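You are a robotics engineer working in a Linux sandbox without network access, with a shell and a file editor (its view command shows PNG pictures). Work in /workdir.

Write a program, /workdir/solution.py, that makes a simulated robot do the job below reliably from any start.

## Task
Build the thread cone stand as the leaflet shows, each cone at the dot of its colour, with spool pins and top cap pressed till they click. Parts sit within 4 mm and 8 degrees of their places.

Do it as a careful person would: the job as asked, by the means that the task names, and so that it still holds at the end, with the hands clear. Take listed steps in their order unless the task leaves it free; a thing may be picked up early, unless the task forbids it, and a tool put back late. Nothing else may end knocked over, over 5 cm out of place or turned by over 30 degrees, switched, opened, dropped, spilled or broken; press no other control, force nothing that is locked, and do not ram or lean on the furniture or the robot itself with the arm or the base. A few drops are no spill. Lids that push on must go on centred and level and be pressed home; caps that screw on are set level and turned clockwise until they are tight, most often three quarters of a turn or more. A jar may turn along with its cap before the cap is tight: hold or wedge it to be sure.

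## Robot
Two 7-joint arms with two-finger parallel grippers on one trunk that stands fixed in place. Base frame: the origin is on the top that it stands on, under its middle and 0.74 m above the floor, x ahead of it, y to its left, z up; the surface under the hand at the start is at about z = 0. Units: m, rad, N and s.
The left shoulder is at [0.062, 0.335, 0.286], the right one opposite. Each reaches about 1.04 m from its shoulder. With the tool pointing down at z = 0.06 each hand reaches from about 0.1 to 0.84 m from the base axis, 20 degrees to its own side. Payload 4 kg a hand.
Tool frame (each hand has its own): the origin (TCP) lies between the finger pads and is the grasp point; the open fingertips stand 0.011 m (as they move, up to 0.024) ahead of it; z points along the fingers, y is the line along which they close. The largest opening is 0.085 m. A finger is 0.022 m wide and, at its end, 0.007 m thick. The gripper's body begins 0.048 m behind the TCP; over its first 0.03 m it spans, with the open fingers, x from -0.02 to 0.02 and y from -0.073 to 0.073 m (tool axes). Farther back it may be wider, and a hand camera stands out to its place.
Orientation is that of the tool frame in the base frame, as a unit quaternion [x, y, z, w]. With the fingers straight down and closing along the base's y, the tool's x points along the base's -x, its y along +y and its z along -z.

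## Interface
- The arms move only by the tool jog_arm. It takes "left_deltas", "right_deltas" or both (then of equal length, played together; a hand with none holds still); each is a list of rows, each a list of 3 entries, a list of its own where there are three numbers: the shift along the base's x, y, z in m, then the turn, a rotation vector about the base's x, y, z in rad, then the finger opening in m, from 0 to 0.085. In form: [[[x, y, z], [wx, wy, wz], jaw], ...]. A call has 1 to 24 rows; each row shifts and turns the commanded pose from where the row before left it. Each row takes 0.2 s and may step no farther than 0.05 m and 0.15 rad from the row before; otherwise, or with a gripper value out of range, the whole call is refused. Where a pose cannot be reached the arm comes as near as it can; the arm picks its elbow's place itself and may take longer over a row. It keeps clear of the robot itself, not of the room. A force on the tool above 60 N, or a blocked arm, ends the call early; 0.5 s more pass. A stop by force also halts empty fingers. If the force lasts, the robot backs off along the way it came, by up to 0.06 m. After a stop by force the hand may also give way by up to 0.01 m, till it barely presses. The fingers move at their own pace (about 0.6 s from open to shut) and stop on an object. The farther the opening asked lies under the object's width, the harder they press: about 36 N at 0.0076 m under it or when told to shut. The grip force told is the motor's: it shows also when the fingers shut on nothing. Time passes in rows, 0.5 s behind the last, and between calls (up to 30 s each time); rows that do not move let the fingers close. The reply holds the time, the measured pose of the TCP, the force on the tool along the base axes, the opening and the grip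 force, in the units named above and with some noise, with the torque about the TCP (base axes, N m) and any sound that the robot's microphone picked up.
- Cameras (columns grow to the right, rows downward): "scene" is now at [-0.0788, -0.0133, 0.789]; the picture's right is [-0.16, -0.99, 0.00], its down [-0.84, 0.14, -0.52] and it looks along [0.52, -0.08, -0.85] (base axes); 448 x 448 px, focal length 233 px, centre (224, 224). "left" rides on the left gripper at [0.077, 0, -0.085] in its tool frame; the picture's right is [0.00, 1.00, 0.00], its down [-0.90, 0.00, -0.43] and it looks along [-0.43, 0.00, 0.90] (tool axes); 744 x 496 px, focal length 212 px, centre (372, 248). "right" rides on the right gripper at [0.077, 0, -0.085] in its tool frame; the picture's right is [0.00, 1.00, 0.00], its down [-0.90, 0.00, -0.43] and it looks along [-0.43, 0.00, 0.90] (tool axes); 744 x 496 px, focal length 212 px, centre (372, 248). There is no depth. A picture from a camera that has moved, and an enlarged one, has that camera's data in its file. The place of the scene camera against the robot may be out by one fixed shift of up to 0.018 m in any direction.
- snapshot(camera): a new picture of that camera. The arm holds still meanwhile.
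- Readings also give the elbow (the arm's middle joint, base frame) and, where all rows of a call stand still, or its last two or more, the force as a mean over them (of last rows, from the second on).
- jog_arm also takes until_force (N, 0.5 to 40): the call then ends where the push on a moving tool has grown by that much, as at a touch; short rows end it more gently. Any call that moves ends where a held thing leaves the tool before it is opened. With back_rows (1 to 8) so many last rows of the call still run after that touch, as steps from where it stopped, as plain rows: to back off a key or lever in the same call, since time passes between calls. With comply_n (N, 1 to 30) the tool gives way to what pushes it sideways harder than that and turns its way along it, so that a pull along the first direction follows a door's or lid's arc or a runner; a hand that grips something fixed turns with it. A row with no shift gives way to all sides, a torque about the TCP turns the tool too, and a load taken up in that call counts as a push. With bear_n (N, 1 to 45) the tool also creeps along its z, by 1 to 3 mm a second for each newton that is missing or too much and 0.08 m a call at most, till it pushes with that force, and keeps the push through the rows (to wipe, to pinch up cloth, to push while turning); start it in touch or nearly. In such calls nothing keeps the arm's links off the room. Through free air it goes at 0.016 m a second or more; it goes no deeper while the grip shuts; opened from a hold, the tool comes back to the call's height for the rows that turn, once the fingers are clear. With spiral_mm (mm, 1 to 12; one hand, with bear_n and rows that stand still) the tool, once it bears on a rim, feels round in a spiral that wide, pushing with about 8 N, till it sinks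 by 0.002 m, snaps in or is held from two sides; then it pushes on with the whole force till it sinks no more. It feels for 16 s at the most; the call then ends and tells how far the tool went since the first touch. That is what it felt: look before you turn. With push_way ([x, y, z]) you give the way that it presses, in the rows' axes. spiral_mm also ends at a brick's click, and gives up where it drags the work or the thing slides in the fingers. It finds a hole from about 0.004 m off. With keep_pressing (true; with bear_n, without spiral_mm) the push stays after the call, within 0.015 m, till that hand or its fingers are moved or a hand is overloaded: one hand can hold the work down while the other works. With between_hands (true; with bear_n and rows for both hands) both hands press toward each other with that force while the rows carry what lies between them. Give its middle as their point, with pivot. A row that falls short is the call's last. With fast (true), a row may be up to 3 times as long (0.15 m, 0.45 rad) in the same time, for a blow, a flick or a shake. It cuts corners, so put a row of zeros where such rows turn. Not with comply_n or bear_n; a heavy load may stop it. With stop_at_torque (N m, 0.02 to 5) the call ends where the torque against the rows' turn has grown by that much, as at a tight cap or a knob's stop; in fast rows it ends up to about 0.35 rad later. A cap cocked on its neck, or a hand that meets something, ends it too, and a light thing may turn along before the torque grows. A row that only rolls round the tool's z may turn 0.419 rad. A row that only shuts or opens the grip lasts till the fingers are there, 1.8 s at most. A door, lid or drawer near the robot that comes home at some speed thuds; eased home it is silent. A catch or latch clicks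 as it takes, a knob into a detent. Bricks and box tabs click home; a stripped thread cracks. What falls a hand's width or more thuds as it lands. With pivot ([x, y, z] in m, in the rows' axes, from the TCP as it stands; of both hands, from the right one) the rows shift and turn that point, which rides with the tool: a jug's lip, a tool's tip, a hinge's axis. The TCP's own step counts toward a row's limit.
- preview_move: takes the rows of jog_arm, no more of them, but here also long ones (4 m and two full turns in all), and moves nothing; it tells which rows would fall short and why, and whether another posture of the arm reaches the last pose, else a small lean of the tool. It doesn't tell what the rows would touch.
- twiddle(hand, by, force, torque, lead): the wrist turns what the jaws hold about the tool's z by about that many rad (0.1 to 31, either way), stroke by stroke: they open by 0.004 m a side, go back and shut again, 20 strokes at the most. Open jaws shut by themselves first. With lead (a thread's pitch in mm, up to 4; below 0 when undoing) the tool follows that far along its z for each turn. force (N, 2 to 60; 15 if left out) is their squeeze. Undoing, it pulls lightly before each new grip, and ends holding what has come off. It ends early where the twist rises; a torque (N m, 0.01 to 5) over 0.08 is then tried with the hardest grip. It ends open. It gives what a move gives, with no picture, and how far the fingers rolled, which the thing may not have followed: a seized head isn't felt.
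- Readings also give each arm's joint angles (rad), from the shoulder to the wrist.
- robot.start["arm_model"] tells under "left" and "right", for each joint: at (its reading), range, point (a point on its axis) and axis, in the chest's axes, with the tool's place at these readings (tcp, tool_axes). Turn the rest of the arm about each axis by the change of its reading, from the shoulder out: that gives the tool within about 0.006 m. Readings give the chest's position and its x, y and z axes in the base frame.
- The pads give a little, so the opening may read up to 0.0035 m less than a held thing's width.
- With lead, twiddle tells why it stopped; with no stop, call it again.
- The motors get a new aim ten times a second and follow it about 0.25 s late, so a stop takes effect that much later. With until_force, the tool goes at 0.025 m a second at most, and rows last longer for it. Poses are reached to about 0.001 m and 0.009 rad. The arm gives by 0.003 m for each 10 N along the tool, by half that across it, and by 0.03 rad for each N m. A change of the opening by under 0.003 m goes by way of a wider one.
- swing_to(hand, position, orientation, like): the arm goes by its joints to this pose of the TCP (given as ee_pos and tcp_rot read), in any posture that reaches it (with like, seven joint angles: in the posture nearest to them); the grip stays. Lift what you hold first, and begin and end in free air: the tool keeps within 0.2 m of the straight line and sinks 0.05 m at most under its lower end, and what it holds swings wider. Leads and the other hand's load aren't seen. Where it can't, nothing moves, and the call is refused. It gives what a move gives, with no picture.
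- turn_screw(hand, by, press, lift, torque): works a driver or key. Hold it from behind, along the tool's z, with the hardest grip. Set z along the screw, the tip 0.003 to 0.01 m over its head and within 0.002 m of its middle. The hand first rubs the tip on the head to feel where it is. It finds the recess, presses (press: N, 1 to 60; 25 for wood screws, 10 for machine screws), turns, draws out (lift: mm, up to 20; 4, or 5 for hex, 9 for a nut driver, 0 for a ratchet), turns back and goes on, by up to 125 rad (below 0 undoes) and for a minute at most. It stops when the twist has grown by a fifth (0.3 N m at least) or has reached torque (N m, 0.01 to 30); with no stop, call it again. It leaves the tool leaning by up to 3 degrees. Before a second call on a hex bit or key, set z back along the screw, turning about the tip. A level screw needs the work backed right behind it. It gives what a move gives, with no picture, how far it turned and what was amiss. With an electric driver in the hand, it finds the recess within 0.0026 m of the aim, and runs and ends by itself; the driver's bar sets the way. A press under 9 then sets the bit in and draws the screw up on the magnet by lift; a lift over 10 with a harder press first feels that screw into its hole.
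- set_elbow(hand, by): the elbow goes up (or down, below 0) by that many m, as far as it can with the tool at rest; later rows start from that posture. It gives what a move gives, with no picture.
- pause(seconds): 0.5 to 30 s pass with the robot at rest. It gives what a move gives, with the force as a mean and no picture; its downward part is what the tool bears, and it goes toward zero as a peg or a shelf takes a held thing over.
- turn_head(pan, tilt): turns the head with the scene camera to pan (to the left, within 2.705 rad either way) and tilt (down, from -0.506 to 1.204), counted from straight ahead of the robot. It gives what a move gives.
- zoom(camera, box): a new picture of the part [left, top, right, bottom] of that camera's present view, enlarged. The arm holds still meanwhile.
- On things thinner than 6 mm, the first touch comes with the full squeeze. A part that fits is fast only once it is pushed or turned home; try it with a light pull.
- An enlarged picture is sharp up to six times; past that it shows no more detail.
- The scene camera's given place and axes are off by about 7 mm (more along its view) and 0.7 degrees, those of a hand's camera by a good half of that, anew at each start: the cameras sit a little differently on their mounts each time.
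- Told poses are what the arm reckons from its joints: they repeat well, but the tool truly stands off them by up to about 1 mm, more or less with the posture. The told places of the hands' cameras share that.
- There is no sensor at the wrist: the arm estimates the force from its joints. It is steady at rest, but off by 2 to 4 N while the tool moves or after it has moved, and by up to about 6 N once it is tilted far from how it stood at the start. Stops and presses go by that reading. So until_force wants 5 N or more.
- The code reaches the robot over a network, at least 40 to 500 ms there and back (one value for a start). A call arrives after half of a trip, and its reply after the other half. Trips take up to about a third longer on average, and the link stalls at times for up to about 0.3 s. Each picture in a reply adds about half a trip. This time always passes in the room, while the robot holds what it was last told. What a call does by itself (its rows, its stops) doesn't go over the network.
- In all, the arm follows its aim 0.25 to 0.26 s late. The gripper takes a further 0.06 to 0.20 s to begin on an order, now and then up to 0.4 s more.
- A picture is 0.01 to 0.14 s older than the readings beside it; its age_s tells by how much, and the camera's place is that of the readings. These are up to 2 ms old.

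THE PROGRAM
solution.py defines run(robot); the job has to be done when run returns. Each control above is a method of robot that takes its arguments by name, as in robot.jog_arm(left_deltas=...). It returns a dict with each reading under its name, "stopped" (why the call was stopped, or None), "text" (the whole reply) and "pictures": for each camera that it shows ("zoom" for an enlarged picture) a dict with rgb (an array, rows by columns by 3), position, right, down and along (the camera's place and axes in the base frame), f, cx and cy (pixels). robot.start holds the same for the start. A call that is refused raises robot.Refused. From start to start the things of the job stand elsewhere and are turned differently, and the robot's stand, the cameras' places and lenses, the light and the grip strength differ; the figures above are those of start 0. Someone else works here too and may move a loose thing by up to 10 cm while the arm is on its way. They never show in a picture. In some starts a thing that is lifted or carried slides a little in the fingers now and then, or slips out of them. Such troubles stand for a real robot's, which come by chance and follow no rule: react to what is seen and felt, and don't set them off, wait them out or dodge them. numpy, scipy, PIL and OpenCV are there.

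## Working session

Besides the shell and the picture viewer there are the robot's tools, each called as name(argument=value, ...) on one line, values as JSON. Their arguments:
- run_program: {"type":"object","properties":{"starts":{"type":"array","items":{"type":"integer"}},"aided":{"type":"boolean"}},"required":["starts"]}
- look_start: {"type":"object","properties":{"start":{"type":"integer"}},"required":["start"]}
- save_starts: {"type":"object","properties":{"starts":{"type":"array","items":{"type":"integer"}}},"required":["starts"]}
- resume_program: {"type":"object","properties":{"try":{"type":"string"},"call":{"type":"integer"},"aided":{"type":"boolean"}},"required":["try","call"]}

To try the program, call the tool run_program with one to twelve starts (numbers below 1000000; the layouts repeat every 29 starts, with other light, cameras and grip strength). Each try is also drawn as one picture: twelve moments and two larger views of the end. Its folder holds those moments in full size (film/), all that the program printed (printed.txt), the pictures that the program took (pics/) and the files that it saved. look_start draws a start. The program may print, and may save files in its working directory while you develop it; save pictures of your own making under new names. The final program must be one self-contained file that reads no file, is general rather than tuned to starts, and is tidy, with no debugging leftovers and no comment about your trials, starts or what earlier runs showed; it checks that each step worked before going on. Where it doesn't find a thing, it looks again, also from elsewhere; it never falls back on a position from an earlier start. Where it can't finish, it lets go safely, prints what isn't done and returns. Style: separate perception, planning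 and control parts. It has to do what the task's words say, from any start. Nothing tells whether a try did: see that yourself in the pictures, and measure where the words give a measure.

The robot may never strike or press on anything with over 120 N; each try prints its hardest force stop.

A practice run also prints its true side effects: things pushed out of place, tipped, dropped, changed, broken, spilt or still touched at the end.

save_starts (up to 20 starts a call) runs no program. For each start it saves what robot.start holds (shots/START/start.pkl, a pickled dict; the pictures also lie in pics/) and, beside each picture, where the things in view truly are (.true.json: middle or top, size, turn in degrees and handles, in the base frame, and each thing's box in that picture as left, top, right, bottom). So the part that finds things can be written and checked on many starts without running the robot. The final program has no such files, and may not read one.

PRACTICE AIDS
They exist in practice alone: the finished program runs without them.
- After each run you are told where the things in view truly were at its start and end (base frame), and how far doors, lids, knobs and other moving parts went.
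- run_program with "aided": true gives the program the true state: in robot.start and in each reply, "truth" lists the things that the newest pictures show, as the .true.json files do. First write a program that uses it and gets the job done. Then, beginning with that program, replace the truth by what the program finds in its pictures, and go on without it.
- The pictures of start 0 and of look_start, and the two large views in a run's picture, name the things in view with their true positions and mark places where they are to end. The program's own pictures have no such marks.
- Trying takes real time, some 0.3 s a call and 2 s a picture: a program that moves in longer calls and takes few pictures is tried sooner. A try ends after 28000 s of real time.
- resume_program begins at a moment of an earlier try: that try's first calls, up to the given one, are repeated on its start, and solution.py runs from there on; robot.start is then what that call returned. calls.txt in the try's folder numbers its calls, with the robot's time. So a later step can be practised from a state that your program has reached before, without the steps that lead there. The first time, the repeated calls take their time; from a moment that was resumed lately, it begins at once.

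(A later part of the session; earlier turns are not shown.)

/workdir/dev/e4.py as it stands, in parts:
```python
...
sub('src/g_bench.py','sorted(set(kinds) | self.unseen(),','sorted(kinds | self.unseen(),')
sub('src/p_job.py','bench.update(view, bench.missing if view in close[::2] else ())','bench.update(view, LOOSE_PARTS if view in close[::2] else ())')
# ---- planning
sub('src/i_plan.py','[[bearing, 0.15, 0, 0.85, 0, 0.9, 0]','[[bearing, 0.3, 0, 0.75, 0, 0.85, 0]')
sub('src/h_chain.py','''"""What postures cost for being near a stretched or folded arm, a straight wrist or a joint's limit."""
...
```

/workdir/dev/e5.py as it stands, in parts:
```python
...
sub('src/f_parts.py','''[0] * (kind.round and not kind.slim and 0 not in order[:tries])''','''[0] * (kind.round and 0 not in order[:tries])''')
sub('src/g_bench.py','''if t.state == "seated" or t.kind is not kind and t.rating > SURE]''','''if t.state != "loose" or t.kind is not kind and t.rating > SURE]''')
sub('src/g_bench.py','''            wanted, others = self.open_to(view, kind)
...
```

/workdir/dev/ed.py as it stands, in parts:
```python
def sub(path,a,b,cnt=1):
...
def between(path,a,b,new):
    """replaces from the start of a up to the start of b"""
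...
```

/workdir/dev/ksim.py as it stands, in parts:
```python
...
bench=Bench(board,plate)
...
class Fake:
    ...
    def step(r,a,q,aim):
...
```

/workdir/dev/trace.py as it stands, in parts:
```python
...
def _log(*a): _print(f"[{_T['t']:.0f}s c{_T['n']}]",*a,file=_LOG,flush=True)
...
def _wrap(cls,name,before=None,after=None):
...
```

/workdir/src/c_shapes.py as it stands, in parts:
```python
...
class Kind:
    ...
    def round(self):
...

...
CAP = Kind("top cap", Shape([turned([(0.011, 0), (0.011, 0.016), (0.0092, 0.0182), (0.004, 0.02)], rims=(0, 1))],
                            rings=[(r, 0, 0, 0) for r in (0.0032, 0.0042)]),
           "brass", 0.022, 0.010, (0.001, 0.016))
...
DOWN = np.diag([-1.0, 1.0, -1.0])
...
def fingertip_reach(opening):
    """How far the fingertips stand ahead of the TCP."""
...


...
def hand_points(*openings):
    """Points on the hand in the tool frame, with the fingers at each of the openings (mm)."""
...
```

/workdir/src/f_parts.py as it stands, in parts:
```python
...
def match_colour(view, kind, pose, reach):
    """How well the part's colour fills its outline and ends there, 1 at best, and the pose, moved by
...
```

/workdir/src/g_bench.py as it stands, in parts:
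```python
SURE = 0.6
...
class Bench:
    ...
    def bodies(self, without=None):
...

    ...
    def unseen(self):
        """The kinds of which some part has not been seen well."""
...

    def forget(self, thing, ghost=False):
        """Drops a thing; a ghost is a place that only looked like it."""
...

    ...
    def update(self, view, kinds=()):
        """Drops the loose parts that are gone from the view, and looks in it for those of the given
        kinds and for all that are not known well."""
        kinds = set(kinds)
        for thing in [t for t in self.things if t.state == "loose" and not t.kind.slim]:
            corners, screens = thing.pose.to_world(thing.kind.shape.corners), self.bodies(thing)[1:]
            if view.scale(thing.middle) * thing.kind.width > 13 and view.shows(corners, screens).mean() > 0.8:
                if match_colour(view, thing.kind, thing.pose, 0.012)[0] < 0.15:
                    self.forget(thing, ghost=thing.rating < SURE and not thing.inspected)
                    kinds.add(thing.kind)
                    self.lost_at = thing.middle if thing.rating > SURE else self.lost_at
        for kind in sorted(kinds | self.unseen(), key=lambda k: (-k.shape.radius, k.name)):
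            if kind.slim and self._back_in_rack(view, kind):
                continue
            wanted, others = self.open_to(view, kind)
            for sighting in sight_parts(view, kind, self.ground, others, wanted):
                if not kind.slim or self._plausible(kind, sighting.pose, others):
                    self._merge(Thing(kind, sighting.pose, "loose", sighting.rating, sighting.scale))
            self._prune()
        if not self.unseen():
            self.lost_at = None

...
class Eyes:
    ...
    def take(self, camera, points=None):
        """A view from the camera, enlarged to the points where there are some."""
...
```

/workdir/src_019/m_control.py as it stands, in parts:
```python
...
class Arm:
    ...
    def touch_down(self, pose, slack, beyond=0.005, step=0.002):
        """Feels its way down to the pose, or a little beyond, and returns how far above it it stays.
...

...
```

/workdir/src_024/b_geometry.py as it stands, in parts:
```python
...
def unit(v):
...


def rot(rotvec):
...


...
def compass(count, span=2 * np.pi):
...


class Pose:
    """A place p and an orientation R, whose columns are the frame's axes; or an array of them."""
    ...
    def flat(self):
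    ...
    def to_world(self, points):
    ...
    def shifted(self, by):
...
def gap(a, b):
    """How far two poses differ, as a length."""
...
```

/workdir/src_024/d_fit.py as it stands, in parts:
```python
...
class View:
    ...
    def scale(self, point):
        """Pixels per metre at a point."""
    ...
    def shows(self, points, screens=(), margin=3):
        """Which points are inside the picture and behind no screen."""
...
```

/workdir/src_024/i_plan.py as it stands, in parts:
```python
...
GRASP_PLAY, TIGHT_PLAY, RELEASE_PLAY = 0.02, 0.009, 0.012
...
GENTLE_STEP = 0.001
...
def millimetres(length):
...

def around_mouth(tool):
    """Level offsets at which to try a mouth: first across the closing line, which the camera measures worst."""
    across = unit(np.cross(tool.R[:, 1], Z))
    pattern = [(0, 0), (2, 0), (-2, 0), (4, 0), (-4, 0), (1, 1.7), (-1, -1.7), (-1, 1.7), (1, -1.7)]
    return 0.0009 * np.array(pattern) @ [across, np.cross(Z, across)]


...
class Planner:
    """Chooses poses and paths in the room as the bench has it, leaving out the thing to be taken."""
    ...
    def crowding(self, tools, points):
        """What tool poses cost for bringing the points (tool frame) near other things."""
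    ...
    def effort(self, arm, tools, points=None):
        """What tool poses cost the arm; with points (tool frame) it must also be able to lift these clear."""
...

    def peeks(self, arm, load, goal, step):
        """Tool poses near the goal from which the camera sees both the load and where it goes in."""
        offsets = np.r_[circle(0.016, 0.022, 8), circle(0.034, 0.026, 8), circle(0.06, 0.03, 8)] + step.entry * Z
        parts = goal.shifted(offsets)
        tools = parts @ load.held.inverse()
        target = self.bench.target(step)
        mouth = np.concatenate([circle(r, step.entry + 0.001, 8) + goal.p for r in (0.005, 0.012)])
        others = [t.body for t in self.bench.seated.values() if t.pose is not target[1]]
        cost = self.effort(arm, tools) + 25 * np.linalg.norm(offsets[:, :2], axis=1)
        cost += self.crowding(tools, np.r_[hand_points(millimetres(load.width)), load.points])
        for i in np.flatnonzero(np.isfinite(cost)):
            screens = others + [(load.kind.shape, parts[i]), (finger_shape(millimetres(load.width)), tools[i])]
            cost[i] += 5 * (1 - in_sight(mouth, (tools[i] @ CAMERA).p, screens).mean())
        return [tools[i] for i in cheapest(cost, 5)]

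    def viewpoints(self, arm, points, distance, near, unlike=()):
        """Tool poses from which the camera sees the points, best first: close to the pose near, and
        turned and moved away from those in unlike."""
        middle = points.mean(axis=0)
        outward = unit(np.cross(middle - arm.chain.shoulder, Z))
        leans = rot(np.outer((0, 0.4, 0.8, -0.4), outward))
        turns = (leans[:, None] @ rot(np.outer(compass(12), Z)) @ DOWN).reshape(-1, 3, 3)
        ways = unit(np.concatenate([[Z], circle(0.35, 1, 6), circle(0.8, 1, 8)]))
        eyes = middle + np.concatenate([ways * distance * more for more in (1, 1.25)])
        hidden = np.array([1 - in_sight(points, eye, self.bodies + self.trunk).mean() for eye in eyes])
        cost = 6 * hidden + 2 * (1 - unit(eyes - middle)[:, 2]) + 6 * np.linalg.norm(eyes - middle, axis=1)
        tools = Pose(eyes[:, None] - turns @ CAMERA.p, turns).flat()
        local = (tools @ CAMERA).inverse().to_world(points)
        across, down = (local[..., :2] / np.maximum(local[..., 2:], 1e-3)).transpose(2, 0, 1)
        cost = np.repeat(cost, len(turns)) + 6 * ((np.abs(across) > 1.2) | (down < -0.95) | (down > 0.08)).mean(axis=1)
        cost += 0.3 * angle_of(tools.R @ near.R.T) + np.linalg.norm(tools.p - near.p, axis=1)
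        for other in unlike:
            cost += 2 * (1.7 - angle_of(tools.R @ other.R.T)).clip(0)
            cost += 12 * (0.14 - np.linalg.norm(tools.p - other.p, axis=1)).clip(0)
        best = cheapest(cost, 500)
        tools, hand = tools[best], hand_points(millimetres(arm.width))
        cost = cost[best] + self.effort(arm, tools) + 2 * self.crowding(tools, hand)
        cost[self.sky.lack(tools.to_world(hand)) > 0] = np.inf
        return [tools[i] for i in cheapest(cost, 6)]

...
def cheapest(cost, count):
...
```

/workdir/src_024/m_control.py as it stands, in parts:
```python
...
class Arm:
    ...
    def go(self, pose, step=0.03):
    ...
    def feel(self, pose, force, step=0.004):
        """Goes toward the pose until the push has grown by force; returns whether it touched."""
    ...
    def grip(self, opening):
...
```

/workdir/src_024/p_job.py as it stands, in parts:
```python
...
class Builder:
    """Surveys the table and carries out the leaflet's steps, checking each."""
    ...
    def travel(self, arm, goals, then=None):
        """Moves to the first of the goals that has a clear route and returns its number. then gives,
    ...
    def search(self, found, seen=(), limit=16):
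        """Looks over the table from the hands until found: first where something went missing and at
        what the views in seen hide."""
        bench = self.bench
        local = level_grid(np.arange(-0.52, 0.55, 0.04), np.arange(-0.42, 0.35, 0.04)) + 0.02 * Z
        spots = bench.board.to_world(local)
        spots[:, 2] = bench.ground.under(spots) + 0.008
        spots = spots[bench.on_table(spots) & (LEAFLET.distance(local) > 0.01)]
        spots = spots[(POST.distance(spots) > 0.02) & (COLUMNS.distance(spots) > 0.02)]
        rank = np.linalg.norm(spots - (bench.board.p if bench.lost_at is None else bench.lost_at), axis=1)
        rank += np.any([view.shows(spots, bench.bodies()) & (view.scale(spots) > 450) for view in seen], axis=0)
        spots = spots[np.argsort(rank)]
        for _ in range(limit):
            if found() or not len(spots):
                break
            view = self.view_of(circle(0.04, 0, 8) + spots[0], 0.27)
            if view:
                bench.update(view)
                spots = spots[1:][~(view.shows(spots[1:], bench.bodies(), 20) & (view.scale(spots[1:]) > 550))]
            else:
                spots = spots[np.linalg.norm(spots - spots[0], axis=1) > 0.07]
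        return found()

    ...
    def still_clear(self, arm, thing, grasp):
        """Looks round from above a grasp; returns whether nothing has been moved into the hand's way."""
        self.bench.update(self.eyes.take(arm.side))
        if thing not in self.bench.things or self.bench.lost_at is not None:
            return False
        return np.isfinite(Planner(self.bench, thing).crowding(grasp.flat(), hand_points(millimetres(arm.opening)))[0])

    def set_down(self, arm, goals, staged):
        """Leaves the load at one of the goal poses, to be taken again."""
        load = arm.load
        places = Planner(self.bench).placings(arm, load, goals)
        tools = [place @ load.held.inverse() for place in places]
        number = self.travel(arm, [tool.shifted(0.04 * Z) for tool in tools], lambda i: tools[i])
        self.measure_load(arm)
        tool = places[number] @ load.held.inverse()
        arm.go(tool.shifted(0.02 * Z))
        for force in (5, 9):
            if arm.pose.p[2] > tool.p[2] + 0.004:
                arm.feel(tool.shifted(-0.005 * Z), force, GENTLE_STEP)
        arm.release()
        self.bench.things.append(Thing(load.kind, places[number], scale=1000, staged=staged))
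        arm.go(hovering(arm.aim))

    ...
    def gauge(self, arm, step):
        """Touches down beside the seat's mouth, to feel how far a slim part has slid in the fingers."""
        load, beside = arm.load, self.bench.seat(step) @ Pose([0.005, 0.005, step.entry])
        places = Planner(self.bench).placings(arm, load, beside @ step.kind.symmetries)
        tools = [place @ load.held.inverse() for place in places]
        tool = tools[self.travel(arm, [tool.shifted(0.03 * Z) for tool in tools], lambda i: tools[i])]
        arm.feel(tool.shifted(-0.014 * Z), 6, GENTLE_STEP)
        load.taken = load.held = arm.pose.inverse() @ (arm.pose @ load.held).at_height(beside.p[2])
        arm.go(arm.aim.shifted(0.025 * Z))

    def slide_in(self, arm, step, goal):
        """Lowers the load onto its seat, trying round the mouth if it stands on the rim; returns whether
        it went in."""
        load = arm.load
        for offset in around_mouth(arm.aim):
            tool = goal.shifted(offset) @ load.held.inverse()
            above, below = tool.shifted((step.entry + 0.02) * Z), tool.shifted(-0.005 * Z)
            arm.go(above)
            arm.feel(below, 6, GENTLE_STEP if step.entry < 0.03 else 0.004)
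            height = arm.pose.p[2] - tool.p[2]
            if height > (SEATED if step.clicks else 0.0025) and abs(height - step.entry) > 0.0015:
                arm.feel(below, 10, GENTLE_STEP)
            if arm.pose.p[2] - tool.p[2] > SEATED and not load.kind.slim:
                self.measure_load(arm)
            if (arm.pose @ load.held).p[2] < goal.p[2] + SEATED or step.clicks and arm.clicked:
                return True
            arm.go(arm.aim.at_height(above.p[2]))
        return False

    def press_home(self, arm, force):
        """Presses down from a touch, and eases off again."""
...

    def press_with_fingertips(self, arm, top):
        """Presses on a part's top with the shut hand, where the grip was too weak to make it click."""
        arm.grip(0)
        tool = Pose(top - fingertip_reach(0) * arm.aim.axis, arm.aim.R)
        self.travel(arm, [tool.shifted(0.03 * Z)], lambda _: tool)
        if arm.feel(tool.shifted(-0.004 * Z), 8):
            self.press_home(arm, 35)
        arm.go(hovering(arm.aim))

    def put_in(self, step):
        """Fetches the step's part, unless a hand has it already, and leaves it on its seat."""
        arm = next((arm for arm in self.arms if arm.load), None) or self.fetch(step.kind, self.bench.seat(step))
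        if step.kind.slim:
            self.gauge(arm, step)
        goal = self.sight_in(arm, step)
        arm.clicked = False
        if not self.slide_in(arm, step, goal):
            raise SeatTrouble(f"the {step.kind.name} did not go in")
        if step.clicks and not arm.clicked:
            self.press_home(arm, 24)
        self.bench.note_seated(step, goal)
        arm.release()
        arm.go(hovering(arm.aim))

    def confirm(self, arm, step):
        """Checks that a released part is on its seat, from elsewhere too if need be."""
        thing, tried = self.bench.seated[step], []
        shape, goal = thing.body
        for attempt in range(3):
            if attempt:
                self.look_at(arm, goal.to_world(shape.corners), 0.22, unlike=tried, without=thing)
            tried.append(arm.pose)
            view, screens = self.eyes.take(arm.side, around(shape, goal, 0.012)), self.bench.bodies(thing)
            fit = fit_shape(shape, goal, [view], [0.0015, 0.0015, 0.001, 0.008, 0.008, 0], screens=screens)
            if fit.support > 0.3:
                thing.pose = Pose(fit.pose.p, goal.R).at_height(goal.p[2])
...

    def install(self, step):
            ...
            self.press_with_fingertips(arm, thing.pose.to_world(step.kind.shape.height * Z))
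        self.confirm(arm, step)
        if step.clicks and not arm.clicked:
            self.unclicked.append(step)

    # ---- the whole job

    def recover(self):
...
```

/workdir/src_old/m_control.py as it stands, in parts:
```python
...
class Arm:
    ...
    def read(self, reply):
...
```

```bash
cd /workdir/dev; python3 - <<'EOF'
exec(open('ed.py').read())
between('src/g_bench.py',"            corners, screens = thing.pose.to_world(thing.kind.shape.corners), self.bodies(thing)[1:]","        for kind in sorted(kinds | self.unseen()",
'''            corners, screens = thing.pose.to_world(thing.kind.shape.corners), self.bodies(thing)[1:]
            close = view.scale(thing.middle) * thing.kind.width > 13 and unit(view.pose.p - thing.middle)[2] > 0.45
            if close and view.shows(corners, screens).mean() > 0.8:
                score, matched = match_colour(view, thing.kind, thing.pose, 0.012)
                if score < 0.15 or gap(matched, thing.pose) > 0.008:
                    kinds.add(thing.kind)
                if score < 0.15:
                    self.forget(thing, ghost=thing.rating < SURE and not thing.inspected)
                    self.lost_at = thing.middle if thing.rating > SURE else self.lost_at
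''')
sub('src/g_bench.py','''"""Drops the loose parts that are gone from the view, and looks in it for those of the given
        kinds and for all that are not known well."""''','''"""Drops the loose parts that are gone from the view, and looks in it for those of the given
        kinds and for all that have moved or are not known well."""''')
sub('src/p_job.py','''        self.bench.update(self.eyes.take(arm.side))
        if thing not in self.bench.things or self.bench.lost_at is not None:
            return False
        return np.isfinite(Planner(self.bench, thing).crowding(grasp.flat(), hand_points(millimetres(arm.opening)))[0])
''','''        bench = self.bench
        bench.update(self.eyes.take(arm.side))
        if thing not in bench.things or bench.lost_at is not None and np.linalg.norm(bench.lost_at - grasp.p) < 0.22:
            return False
        return np.isfinite(Planner(bench, thing).crowding(grasp.flat(), hand_points(millimetres(arm.opening)))[0])
''')
sub('src/p_job.py','''        arm.feel(tool.shifted(-0.014 * Z), 6, GENTLE_STEP)
''','''        self.touch_down(arm, tool, 0.014, (6, 8))
''')
sub('src/p_job.py','''        for force in (5, 9):
            if arm.pose.p[2] > tool.p[2] + 0.004:
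                arm.feel(tool.shifted(-0.005 * Z), force, GENTLE_STEP)
''','''        self.touch_down(arm, tool, 0.005, (5, 9))
''')
sub('src/p_job.py','''    def set_down(self, arm, goals, staged):''','''    def touch_down(self, arm, tool, beyond, forces):
        """Lowers the tool till it touches, which it should at this pose; a touch that comes early is
        tried again with the next force."""
        for force in forces:
            if arm.pose.p[2] > tool.p[2] + 0.004:
                arm.feel(tool.shifted(-beyond * Z), force, GENTLE_STEP)

    def set_down(self, arm, goals, staged):''')
sub('src/p_job.py','''            arm.feel(below, 6, GENTLE_STEP if step.entry < 0.03 else 0.004)
''','''            if not arm.feel(below, 6, GENTLE_STEP if step.entry < 0.03 else 0.004) and load.kind.slim:
                arm.feel(below.shifted(-0.025 * Z), 6, GENTLE_STEP)
''')
between('src/p_job.py',"    def press_with_fingertips(self, arm, top):","    def put_in(self, step):",
'''    def press_with_fingertips(self, arm, thing, force):
        """Presses on a part's top with the shut hand, where the grip was too weak to make it click."""
        arm.grip(0)
        tools = Planner(self.bench, thing).pokes(arm, thing.pose.to_world(thing.kind.shape.height * Z))
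        tool = tools[self.travel(arm, [tool.shifted(0.03 * Z) for tool in tools], lambda i: tools[i])]
        if arm.feel(tool.shifted(-0.008 * Z), 8):
            self.press_home(arm, force)
        arm.go(arm.aim.shifted(0.02 * Z))
        arm.grip(thing.kind.width + GRASP_PLAY)

''')
sub('src/p_job.py','''        if step.clicks and not arm.clicked:
            self.press_with_fingertips(arm, thing.pose.to_world(step.kind.shape.height * Z))
        self.confirm(arm, step)
''','''        self.confirm(arm, step)
        for force in (30, 40, 40):
            if step.clicks and not arm.clicked:
                self.press_with_fingertips(arm, thing, force)
                self.confirm(arm, step)
''')
sub('src/p_job.py',"[0.0015, 0.0015, 0.001, 0.008, 0.008, 0], screens=screens)","[0.0015, 0.0015, 0.0015, 0.008, 0.008, 0], screens=screens)")
sub('src/i_plan.py','''        outward = unit(np.cross(middle - arm.chain.shoulder, Z))
        leans = rot(np.outer((0, 0.4, 0.8, -0.4), outward))
        turns = (leans[:, None] @ rot(np.outer(compass(12), Z)) @ DOWN).reshape(-1, 3, 3)
''','''        turns = leaning(arm, middle, (0, 0.4, 0.8, -0.4))
''')
sub('src/i_plan.py','''def around_mouth(tool):''','''def leaning(arm, point, angles):
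    """Tool orientations all round the compass that lean by the angles from the arm's shoulder toward the point."""
    leans = rot(np.outer(angles, unit(np.cross(point - arm.chain.shoulder, Z))))
    return (leans[:, None] @ rot(np.outer(compass(12), Z)) @ DOWN).reshape(-1, 3, 3)


def around_mouth(tool):''')
sub('src/i_plan.py','''    def peeks(self, arm, load, goal, step):''','''    def pokes(self, arm, point):
        """Tool poses at which the shut fingertips rest on the point, the most upright first."""
        turns = leaning(arm, point, (0, 0.15, -0.15, 0.3, -0.3))
        tools = Pose(point - fingertip_reach(0) * turns[:, :, 2], turns)
        cost = self.effort(arm, tools, hand_points(0)) + self.crowding(tools, hand_points(0))
        return [tools[i] for i in cheapest(cost + 30 * (np.pi - tools.tilt), 6)]

    def peeks(self, arm, load, goal, step):''')
EOF
awk 'length>120' ../src/*.py; grep -n "def gap" -A5 ../src/b_geometry.py; cat trace.py; cat build.sh
```

```text
95:def gap(a, b):
96-    """How far two poses differ, as a length."""
97-    return max(np.linalg.norm(a.p - b.p), 0.15 * np.linalg.norm(rotvec_of(a.R @ b.R.T)))
98-
99-
100-def upright(p, yaw=0.0):


# ---- development tracing (not part of the final program)
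import pickle, time, traceback
np.set_printoptions(precision=4,suppress=True,linewidth=170)
_T={'t':0.0,'n':0,'pic':0,'views':[],'truth':{},'last':''}
_LOG=open('log.txt','w'); _print=print
def _log(*a): _print(f"[{_T['t']:.0f}s c{_T['n']}]",*a,file=_LOG,flush=True)
def print(*a): _log('PRINT',*a); _print(*a,flush=True)
def _mm(v): return (np.asarray(v)*1000).round(1)
class _Spy:
    def __init__(s,robot): s._r=robot; s.start=robot.start; s.Refused=robot.Refused
    def __getattr__(s,name):
        f=getattr(s._r,name)
        def call(**k):
            r=f(**k); _T['n']+=1; _T['t']=r.get('time_s',_T['t']); _T['pic']+=len(r.get('pictures') or {})
            keys=('time_s','left_','right_','chest','head ','left joints','right joints','Picture','picture')
            ex=[l for l in r['text'].split('\n') if l and not l.startswith(keys)]
            if name=='preview_move':
                if 'every row is in reach' not in r['text']: _log('   preview:',r['text'][:260].replace('\n',' | '))
            elif name in('jog_arm','set_elbow','swing_to'):
                ex=[l[:150] for l in ex if not('until_force' in k and 'as much as was asked' in l) and not(name=='set_elbow' and 'out of reach' in l)]
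                if name!='jog_arm': _log('   '+name,k['hand'],r[k['hand']+'_elbow'],np.round(r[k['hand']+'_joint angles'],1))
                if ex: _log('   ',name,{a:b for a,b in k.items() if 'deltas' not in a},ex)
                _T['reply']=r
            if r.get('truth'):
                now=[(t['name'],np.array(t['centre']),t['tilt'],t['yaw']) for t in r['truth']]
                _T['truth']=now
            return r
        return call
def _wrap(cls,name,before=None,after=None):
    f=getattr(cls,name) if isinstance(cls,type) else cls[name]
    def g(*a,**k):
        if before: before(*a,**k)
        t=time.process_time(); r=f(*a,**k)
        if after: after(r,time.process_time()-t,*a,**k)
        return r
    if isinstance(cls,type): setattr(cls,name,g)
    else: cls[name]=g
def _take(v,dt,self,cam,pts=None):
    _T['views'].append(dict(pic=_T['pic'],cam=cam,zoom=pts is not None,mount=self.mounts.get(cam) and (np.array(self.mounts[cam].p),np.array(self.mounts[cam].R)),mat=self.mat[cam],
        arms={s:(np.array(a.pose.p),np.array(a.pose.R),a.width,a.joints) for s,a in self.arms.items()},truth=_T['truth']))
    v.number=len(_T['views'])-1
_wrap(Eyes,'take',after=_take)
_FITS=[]
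def _fit(r,dt,shape,pose,views,spread,*a,**k):
    nm=next((n for n,s in [(x.name,x.shape) for x in [PIN,LOWER_MAST,UPPER_MAST]+LOOSE_PARTS]+[('plate',PLATE),('board',BOARD),('peg',BAR_WITH_PEG)] if s is shape),'?')
    caller=traceback.extract_stack(limit=3)[0].name
    if caller not in('fit_part','find_plate','calibrate','<genexpr>','<listcomp>','fit_held','fits_from','fit_slim','_back_in_rack'):
        _FITS.append((getattr(views[0],'number',-1),caller,nm,np.array(pose.p),np.array(pose.R),np.array(r.pose.p),np.array(r.pose.R),r.support))
        _log(f'   fit {caller} {nm} v{getattr(views[0],"number",-1)} d',_mm(r.pose.p-pose.p),'rot',(rotvec_of(r.pose.R@pose.R.T)*57.3).round(1),f'sup {r.support:.2f} shown {r.shown:.2f}')
_wrap(globals(),'fit_shape',after=_fit)
def _th(t): return f'{t.kind.name}({t.middle[0]:.3f},{t.middle[1]:.3f},{t.middle[2]:.3f} T{np.degrees(t.pose.tilt):.0f} r{t.rating:.2f})'
def _things(b): _log('things:',*[_th(t) for t in b.things if t.state=='loose'])
_wrap(Builder,'survey',after=lambda r,dt,b:(_log('survey cpu',round(dt,1),'board',b.bench.board.p,b.bench.board.yaw.round(3),'scene',_mm(b.eyes.mounts['scene'].p),[s.kind.name for s in b.steps[8:12]]),_things(b.bench)))
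_wrap(Builder,'calibrate',after=lambda r,dt,b,a:_log('calibrated',a.side,len(r[1]),_mm(b.eyes.mounts[a.side].p),rotvec_of(b.eyes.mounts[a.side].R),'plate',r[0].p,r[0].yaw.round(4)))
_wrap(Builder,'install',before=lambda b,s:_log('== STEP',s.kind.name,s.x))
_wrap(Builder,'look_at',before=lambda b,a,pts,*r,**k:_log('  look',a.side,pts.mean(0).round(3)))
def _ch(r,dt,b,*s):
    t,ways,stage=r
    if not ways: return _log('  choose',_th(t),'NO WAYS')
    w=ways[0]
    _log('  choose',_th(t),'insp' if t.inspected else '',w.arm.side,f'cost {w.cost:.1f} pitch {np.degrees(w.hold.pitch):.0f} tooltilt {np.degrees(np.pi-w.grasp.tilt):.0f} open {w.hold.opening:.3f} hold',_mm(w.hold.pose.p),'STAGE' if stage else '',f'cpu {dt:.1f}')
_wrap(Builder,'choose',after=_ch)
def _insp(r,dt,b,v,t):
    _FITS.append((v.number,'inspect',t.kind.name,np.array(t.pose.p),np.array(t.pose.R),np.array(t.pose.p),np.array(t.pose.R),t.rating)); _log('  inspected',f'v{v.number}',_th(t),f'cpu {dt:.1f}')
_wrap(Bench,'inspect',after=_insp)
_wrap(Bench,'forget',before=lambda b,t,ghost=False:_log('  forget',_th(t),'ghost' if ghost else '') if not {f.name for f in traceback.extract_stack(limit=4)}&{'take','_prune','after'} else None)
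def _true(P,kind):
    c=P.to_world(kind.shape.middle)
    L=[t for t in _T['truth'] if kind.name.split()[-1] in t[0]]
    if not L: return None
    t=min(L,key=lambda t:np.linalg.norm(t[1]-c))
    return (t[1]-c,t[2]) if np.linalg.norm(t[1]-c)<0.03 else None
def _held(r,dt,view,load,tool):
    kind,pose=load.kind,tool@load.taken
    _FITS.append((view.number,'held',kind.name,np.array(pose.p),np.array(pose.R),np.array(r.pose.p),np.array(r.pose.R),r.support))
    t=_true(r.pose,kind)
    _log(f'   held v{view.number} d',_mm((r.pose.p-pose.p)@tool.R),'rot',(rotvec_of(r.pose.R@pose.R.T)@tool.R*57.3).round(1),f'sup {r.support:.2f}',*(('TRUE-est',_mm(t[0]@tool.R),'tilt',t[1],'vs',np.degrees(r.pose.tilt).round(1)) if t else ()))
_wrap(globals(),'fit_held',after=_held)
_wrap(Builder,'take',after=lambda r,dt,b,t,w:_log('  take',r,'width',w[0].arm.width,'q',w[0].arm.joints.round(1)))
_wrap(Builder,'slide_in',before=lambda b,a,s,g:_T.update(home=g@a.load.held.inverse()),after=lambda r,dt,b,a,s,g:(_log('  slide_in',r,'q',a.joints.round(1)),_T.pop('home')))
_wrap(Arm,'feel',after=lambda r,dt,a,p,f,*x:_log('   feel',f,r,_mm(a.pose.p-_T.get('home',p).p),'F',_T['reply'][a.side+'_ft_force']) if (r or 'home' in _T) else None)
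_wrap(Builder,'gauge',before=lambda b,a,s:_T.update(was=a.load.held),after=lambda r,dt,b,a,s:_log('   touch_down',_mm(-((a.load.held.p-_T['was'].p)@a.pose.R.T)[2]),'gauge'))
_wrap(Bench,'put_plate',before=lambda b,p:_log('  put_plate',p.p,p.yaw.round(4)))
_wrap(Builder,'shove',before=lambda b,t:_log('  set_down: SHOVE',_th(t)),after=lambda r,dt,b,t:_log('  set_down: shoved',_th(t)))
_wrap(Builder,'set_down',before=lambda b,a,*r:_log('  set_down',a.side))
_wrap(Builder,'park',before=lambda b,a:None if a.resting else _log('  park',a.side))
_wrap(Builder,'view_of',after=lambda r,dt,b,p,*a:_log('  view_of',p.mean(0).round(2),r and f'v{r.number}'))
_wrap(Builder,'review',before=lambda b:_log('== REVIEW'))
_run=run
def run(robot):
    pickle.dump({k:v for k,v in robot.start.items() if k!='pictures'},open('start.pkl','wb'))
    try: _run(_Spy(robot))
    finally:
        pickle.dump((_T['views'],_FITS),open('trace.pkl','wb')); _log('end, cpu',round(time.process_time()))
#!/bin/bash
# usage: [WATCH=seconds] build.sh [extra files...]   (with extra files a watchdog is added)
cd /workdir; cat src/[a-y]_*.py "$@" > solution.py
if [ $# -gt 0 ]; then echo -e "\nWATCH=${WATCH:-3000}" >> solution.py; cat dev/watchdog.py >> solution.py; fi
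python3 -c "import ast;ast.parse(open('solution.py').read())"
```

```bash
cd /workdir/dev; cat ksim.py; cat kall.sh kseed.sh; tail -32 ../runs/024_start11/calls.txt | cut -c1-220
```

```text
"""kinematic dry run with true poses: ksim.py START [-v]"""
exec(open('/workdir/dev/lib.py').read())
def truth(s):
    T={}
    for c in ('scene','left','right'):
        for t in json.load(open(f'/workdir/shots/{s}/pics/000_{c}.true.json'))['things']: T[(t['name'],tuple(t['centre']))]=t
    return list(T.values())
import time
s=int(sys.argv[1]); V='-v' in sys.argv
d=pickle.load(open(f'/workdir/shots/{s}/start.pkl','rb')); T=truth(s)
pins=np.array(sorted([t['centre'] for t in T if t['name']=='spool pin'])); masts={t['name']:np.array(t['centre']) for t in T if t['name'].endswith('r mast')}
ref=[t for t in T if t['name']=='lower mast'][0]; yaw=np.radians(ref['yaw'])
board=upright((masts['lower mast']+masts['upper mast'])/2*[1,1,0],yaw)@Pose([0,-RACK_Y,0])
plate=board@Pose([0,-0.025+float(os.environ.get('PLATE',0)),MAT_TOP])
NAMES={'cone holder':HOLDER,'mast joiner':JOINER,'thread guide bar':BAR,'top cap':CAP,**{c+' thread cone':CONES[c] for c in COLOURS}}
bench=Bench(board,plate)
for k,slot in zip((PIN,)*4+(LOWER_MAST,UPPER_MAST),bench.slots(PIN)+bench.slots(LOWER_MAST)): bench.things.append(Thing(k,slot,'racked',inspected=True))
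for t in T:
    k=NAMES.get(t['name'])
    if k:
        R=rot(Z*np.radians(t['yaw']))@rot(Y*np.radians(t['tilt'] if t['tilt']>30 else 0))
        bench.things.append(Thing(k,resting(k.shape,R,np.array(t['centre']),bench.ground),scale=1000))
rng=np.random.default_rng(s+int(os.environ.get('SEED',0)))
if s==-1: bench.things.append(Thing(CAP,resting(CAP.shape,rot(Z*0.7)@rot(Y*np.pi/2),np.array([0.147,-0.37,0]),bench.ground),scale=1000))
if os.environ.get('CAP'):
    bench.things=[t for t in bench.things if t.kind is not CAP]
    _x,_y,_yaw,_tilt=eval(os.environ['CAP'])
    bench.things.append(Thing(CAP,resting(CAP.shape,rot(Z*np.radians(_yaw))@rot(Y*np.radians(_tilt)),np.array([_x,_y,0]),bench.ground),scale=1000))
if os.environ.get('SEED'):
    bench.things=[t for t in bench.things if t.state=='racked']
    for k in sorted(LOOSE_PARTS,key=lambda k:-k.shape.radius):
        ly,inv={CAP:(.3,.15),HOLDER:(.08,.03),JOINER:(.12,0),BAR:(0,0)}.get(k,(.05,0)); u=rng.uniform()
        T_=np.pi/2+k.slope if u<ly else np.pi if u<ly+inv else 0
        for _ in range(3000):
            p=board.to_world([rng.uniform(-.43,.43)*(0.6 if k is BAR else 1),rng.uniform(-.33 if k.material not in COLOURS else -.1,.16),0]); P=resting(k.shape,rot(Z*rng.uniform(0,6.3))@rot(Y*T_),p,bench.ground)
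            W=P.to_world(k.shape.surface)
            if W[:,2].min()<0.007 and p[0]>0.05 and COLUMNS.distance(W).min()>0.005 and POST.distance(W).min()>0.01 and all(overlap((k.shape,P),o)<-0.008 for o in bench.bodies()[1:]) and BOARD.distance(board.to_local(W[W[:,2]>0.012])).min()>0.005: break
        bench.things.append(Thing(k,P,scale=1000)); V and print('made',th(bench.things[-1]))
for k in list(LOOSE_PARTS):
    while len(bench.free(k))<LOOSE_PARTS.count(k):
        p=board.to_world([rng.uniform(-.38,.38),rng.uniform(-.3,.15),0]); P=resting(k.shape,rot(Z*rng.uniform(0,6)),p,bench.ground)
        if P.p[2]<0.007 and p[0]>0.12 and COLUMNS.distance(p)>0.035 and min(t.kind.shape.distance(t.pose.to_local(P.p+0.005*Z)) for t in bench.things)>0.05 and PLATE.distance(plate.to_local(P.p))>0.05:
            bench.things.append(Thing(k,P,scale=1000)); V and print('made up',k.name,p)
S=dict(t=0,calls=0,wall=9,arms=9,hit=9,notes=[],elbow=0)
def note(*a):
    x=' '.join(map(str,a))
    if x not in S['notes']: S['notes'].append(x)
    V and print('   !',x)
class Fake:
    class Refused(Exception): pass
    start=d
    def __init__(r):
        r.ch={a:Chain(d['arm_model'][a],Pose(d['chest position'],np.array(d['chest axes']).T)) for a in('left','right')}
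        r.q={a:np.array(d[a+'_joint angles']) for a in r.ch}; r.w={a:0.085 for a in r.ch}; r.aim={a:r.tool(a) for a in r.ch}
    def tool(r,a): return r.ch[a].forward(r.q[a][None])[0][0]
    def reply(r,text='',stopped=None):
        o=dict(text=text,stopped=stopped); S['calls']+=1; S['t']+=0.8
        for a in r.ch:
            t=r.tool(a); o.update({a+'_ee_pos':t.p,a+'_tcp_rot':Rotation.from_matrix(t.R).as_quat(),a+'_gripper_width':r.w[a],a+'_joint angles':r.q[a]})
        return o
    def step(r,a,q,aim):
        ch=r.ch[a]; q=q[None].copy()
        for _ in range(8):
            e,g,_=ch._linearised(q,aim.flat()); J=g[0].T; dq=np.linalg.pinv(J,1e-3)@e[0]
            out=(q[0]+dq<ch.limits[:,0])|(q[0]+dq>ch.limits[:,1])
            if out.any(): dq=np.linalg.pinv(J*~out,1e-3)@e[0]
            q=(q+dq.clip(-.3,.3)).clip(*ch.limits.T)
            if np.abs(e).max()<1e-5: break
        return q[0],gap(ch.forward(q)[0][0],aim)
    def preview_move(r,**k):
        (key,rows),=k.items(); a=key.split('_')[0]; q,aim=r.q[a],r.aim[a]; S['calls']+=1; S['t']+=0.3
        for sh,tu,w in rows:
            nxt=Pose(aim.p+sh,rot(tu)@aim.R)
            for P in straight(aim,nxt): q,e=r.step(a,q,P)
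            aim=nxt
            if e>0.003: V and print('   preview fails',q.round(2)); return dict(text='short')
        return dict(text='every row is in reach')
    def check(r,a):
        arm=b.eyes.arms[a]; t=r.tool(a); J={x:r.ch[x].forward(r.q[x][None])[1][0] for x in r.ch}
        def line(x): 
            j=np.r_[J[x][[1,3,5]],[r.tool(x).p]]; return np.concatenate([np.linspace(j[i],j[i+1],8) for i in range(3)])
        g=bench.wall_gap(J[a][3:]).min(); S['wall']=min(S['wall'],g)
        S['arms']=min(S['arms'],np.linalg.norm(line('left')[:,None]-line('right'),axis=2).min())
        pts=t.to_world(hand_points(millimetres(r.w[a])))
        S['wall']=min(S['wall'],bench.wall_gap(pts).min()+0.05)
        if column_gap(pts).min()<0: note('column',a,column_gap(pts).min().round(3),S.get('step'))
        for sh,P in bench.bodies()[1:]:
            if np.linalg.norm(P.to_world(sh.middle)-t.p)<sh.radius+0.5:
                h=min(sh.distance(P.to_local(pts)).min(),sh.distance(P.to_local(line(a)[:16])).min()-0.05)
                if h<-0.001: note('hit',a,P.p.round(2),S.get('step'))
    def jog_arm(r,until_force=None,**k):
        (key,rows),=k.items(); a=key.split('_')[0]; arm=b.eyes.arms[a]
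        assert 1<=len(rows)<=24
        for sh,tu,w in rows:
            assert np.linalg.norm(sh)<=0.05 and np.linalg.norm(tu)<=0.15 and 0<=w<=0.085,(sh,tu,w)
            r.aim[a]=Pose(r.aim[a].p+sh,rot(tu)@r.aim[a].R); r.q[a],e=r.step(a,r.q[a],r.aim[a]); S['t']+=max(0.2,np.linalg.norm(sh)/0.025*bool(until_force))
            r.w[a]=max(w,S['kind'].width) if w==0 else w
            if e>0.003: r.aim[a]=r.tool(a); note('short',a,r.q[a].round(1),S.get('step')); return r.reply(stopped='out of reach')
            r.check(a)
        return r.reply()
    def set_elbow(r,hand,by):
        q,ok,_=r.ch[hand].solve(r.tool(hand).flat()); S['elbow']+=1; S['t']+=2
        if gap(r.ch[hand].forward(q)[0][0],r.tool(hand))<0.002: r.q[hand]=q[0]
        return r.reply()
    def swing_to(r,hand,position,orientation,like):
        r.q[hand]=np.array(like); note('swing',hand); return r.reply()
    def turn_head(r,**k): return r.reply()
class DummyView:
    def shows(s,p,*a,**k): return np.ones(len(p),bool)
    def scale(s,p): return np.full(len(p),1000)
Eyes.take=lambda s,c,p=None:DummyView()
Bench.update=lambda *a:None
def _insp(b_,v,t): t.inspected=True; return True
Bench.inspect=_insp
fit_shape=lambda shape,pose,*a,**k:Fit(pose,0.8,0.8)
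fit_held=lambda v,l,t:Fit(t@l.taken,0.8,0.8)
find_plate=lambda v:(plate,list(COLOURS)); calibrate=lambda z,p:(Pose(),plate)
DummyView.told=Pose()
Builder.press_home=lambda b_,a,f:setattr(a,'clicked',True)
_feel=Arm.feel; Arm.feel=lambda a,p,f,st=0.004:_feel(a,p.shifted(0.005*Z*bool(a.load)),f,st)
_take=Builder.take
def take(b_,t,ways):
    S['kind']=ways[0].hold; r=_take(b_,t,ways); w=ways[0]; a=w.arm
    S['log'].append(f'{t.kind.name.split()[-1][:3]}{a.side[0].upper()}{np.degrees(np.pi-a.load.held.tilt):.0f}'+'t'*(w.hold.opening-w.hold.width<0.015)+'x'*int(abs(w.hold.pose.p[0])>0.03) if r else 'FAIL'); V and print('take',th(t),a.side,round(w.cost,1),S['log'][-1]); return r
Builder.take=take; S['log']=[]
_sh=Builder.shove; Builder.shove=lambda b_,t:(S.update(kind=Hold(0,0,0,0,0)),S['log'].append('shove'),_sh(b_,t),V and print('shoved',th(t)))
_sd=Builder.set_down; Builder.set_down=lambda *a:(S['log'].append('stage'),_sd(*a))
_in=Builder.install; Builder.install=lambda b_,st:(S.update(step=st.kind.name),V and print('==',st.kind.name,round(S['t'])),_in(b_,st))
def survey(b):
    for arm in b.arms: arm.raise_elbow(); arm.go(raised(arm),0.04)
    b.bench=bench; b.steps=leaflet_steps(list(rng.permutation(COLOURS)))
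    for arm in b.arms: arm.wall_gap=bench.wall_gap
    for arm in b.by_nearness(plate.p,b.arms)[::-1]:
        try: b.calibrate(arm)
        except Trouble as t: print('Trouble',t)
Builder.survey=survey
if __name__=='__main__':
    b=Builder(Fake())
    try: b.build()
    except Trouble as t: print('Stopped',t)
    b.finish()
    print(s,f"t {S['t']:.0f} calls {S['calls']} elb {S['elbow']} wall {S['wall']:.3f} arms {S['arms']:.3f} cpu {time.process_time():.0f}",*S['log'],S['notes'][:5])
#!/bin/bash
cd /workdir/dev; mkdir -p k; printf '%s\n' "$@" | OMP_NUM_THREADS=1 OPENBLAS_NUM_THREADS=1 xargs -P2 -I{} sh -c 'timeout 280 python3 ksim.py {} > k/{}.txt 2>&1'
for s in "$@"; do grep -v "is built" k/$s.txt | uniq | tail -6 | cut -c1-420; done
#!/bin/bash
# kseed.sh START:SEED ...
cd /workdir/dev; printf '%s\n' "$@" | OMP_NUM_THREADS=1 OPENBLAS_NUM_THREADS=1 xargs -P2 -I{} sh -c 'a={}; SEED=${a#*:} timeout 500 python3 ksim.py ${a%:*} -v > k/s{}.txt 2>&1'
483 890.1 s preview_move
484 894.4 s jog_arm
485 894.6 s snapshot
486 895.1 s zoom
487 896.5 s jog_arm
488 899.6 s jog_arm
489 901.1 s jog_arm
490 902.6 s jog_arm
491 903.1 s preview_move
492 907.6 s jog_arm
493 907.8 s zoom
494 909.4 s jog_arm
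495 913.5 s jog_arm
496 916.1 s jog_arm
497 919.3 s jog_arm
498 922.2 s jog_arm
499 924.4 s jog_arm
500 925.7 s jog_arm
501 926.8 s jog_arm
502 928.3 s jog_arm
503 928.6 s preview_move
504 929.7 s jog_arm
505 932.2 s jog_arm
506 933.5 s jog_arm
507 933.8 s zoom
508 934.5 s preview_move
509 936.4 s jog_arm
510 936.6 s zoom
511 937.2 s preview_move
512 941.7 s jog_arm
513 945.4 s jog_arm
514 946.5 s jog_arm
```

```bash
cd /workdir/dev; cat > nopress.py <<'EOF'


# ---- development: leave the first pin and the cap unpressed, to try the fingertip press
_press_home=Builder.press_home
def _ph(b,a,f):
    if a.load and (a.load.kind is CAP or not b.bench.seated): return _log('  (press skipped)')
    _press_home(b,a,f)
Builder.press_home=_ph
_wrap(Builder,'press_with_fingertips',before=lambda b,a,t,f:_log('  fingertips',f),after=lambda r,dt,b,a,t,f:_log('  fingertips done, clicked',a.clicked,'tilt',np.degrees(np.pi-a.aim.tilt).round()))
EOF
sed -i 's/^Builder.press_home=lambda b_,a,f:setattr(a,.clicked.,True)/Builder.press_home=lambda b_,a,f:setattr(a,"clicked",True) if not os.environ.get("POKE") else None\nif os.environ.get("POKE"):\n    _pf=Builder.press_with_fingertips; Builder.press_with_fingertips=lambda b_,a,t,f:(S.update(kind=Hold(0,0,0,0,0)),_pf(b_,a,t,f),setattr(a,"clicked",True),S["log"].append("poke%.0f"%np.degrees(np.pi-a.aim.tilt)))/' ksim.py; POKE=1 ./kall.sh 3 12 11 17
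```

```text
3 t 732 calls 350 elb 4 wall 0.161 arms 0.179 cpu 68 pinL0 poke0 pinL0 poke0 pinL0 poke0 pinL0 poke0 holL35 holR12 holR12 holR0 conL12 conL0 conL0 conL12 masL0 joiR0 masR0 barR0 capR35 poke0 ['hit left [0.33 0.03 0.01] spool pin', 'hit left [0.33 0.03 0.02] lower mast', 'hit right [0.33 0.03 0.11] upper mast', 'hit right [0.33 0.03 0.13] upper mast', 'hit right [0.33 0.03 0.23] top cap']
12 t 769 calls 370 elb 2 wall 0.164 arms 0.233 cpu 75 pinR0 poke0 pinR0 poke0 pinR12 poke0 pinR24 poke9 holR0 holR12 holR0 holL45 stage holR12 barR0t stage conR35 conR45 conR0 conR12 masR0 joiR0 masR12 barR0 capR12 poke0 ['hit right [ 0.57 -0.02  0.01] spool pin', 'hit right [ 0.69 -0.02  0.01] spool pin', 'hit right [ 0.57 -0.02  0.02] lower mast', 'hit right [ 0.57 -0.02  0.11] upper mast', 'hit right [ 0.57 -0.02 
11 t 772 calls 367 elb 4 wall 0.161 arms 0.136 cpu 72 pinR0 poke0 pinR0 poke0 pinR0 poke0 pinR0 poke0 holR0 holL0 holL12 holR12 barR0tx stage conL12 conR0 conR0 conR12 masR0 joiR0 masR0 barR0 capR0 poke0 ['hit right [ 0.33 -0.02  0.01] spool pin', 'hit right [ 0.33 -0.02  0.11] upper mast', 'hit right [ 0.33 -0.02  0.13] upper mast', 'hit right [ 0.33 -0.02  0.23] top cap']
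17 t 714 calls 343 elb 4 wall 0.166 arms 0.205 cpu 72 pinR0 poke0 pinR12 poke0 pinR24 poke9 pinR35 poke17 holR12 holR0 holR12 holR24 conR0 conR55 conR12 conR45 masR24 joiL0 masR24 barR12 capR12 poke9 ['hit right [0.62 0.03 0.01] spool pin', 'hit right [0.74 0.03 0.01] spool pin', 'hit right [0.57 0.03 0.02] lower mast', 'hit right [0.62 0.03 0.11] upper mast', 'hit right [0.62 0.03 0.23] top cap']
```

```bash
cd /workdir; rm -rf src_025; cp -r src src_025; WATCH=4200 ./dev/build.sh dev/trace.py dev/nopress.py; cat dev/watchdog.py
```

```text
import threading as _threading, os as _os, time as _time
def _watch():
    t0=_time.time()
    while _time.time()-t0<WATCH and _time.process_time()<900: _time.sleep(2)
    print('WATCHDOG',flush=True); _os._exit(1)
_threading.Thread(target=_watch,daemon=True).start()
```

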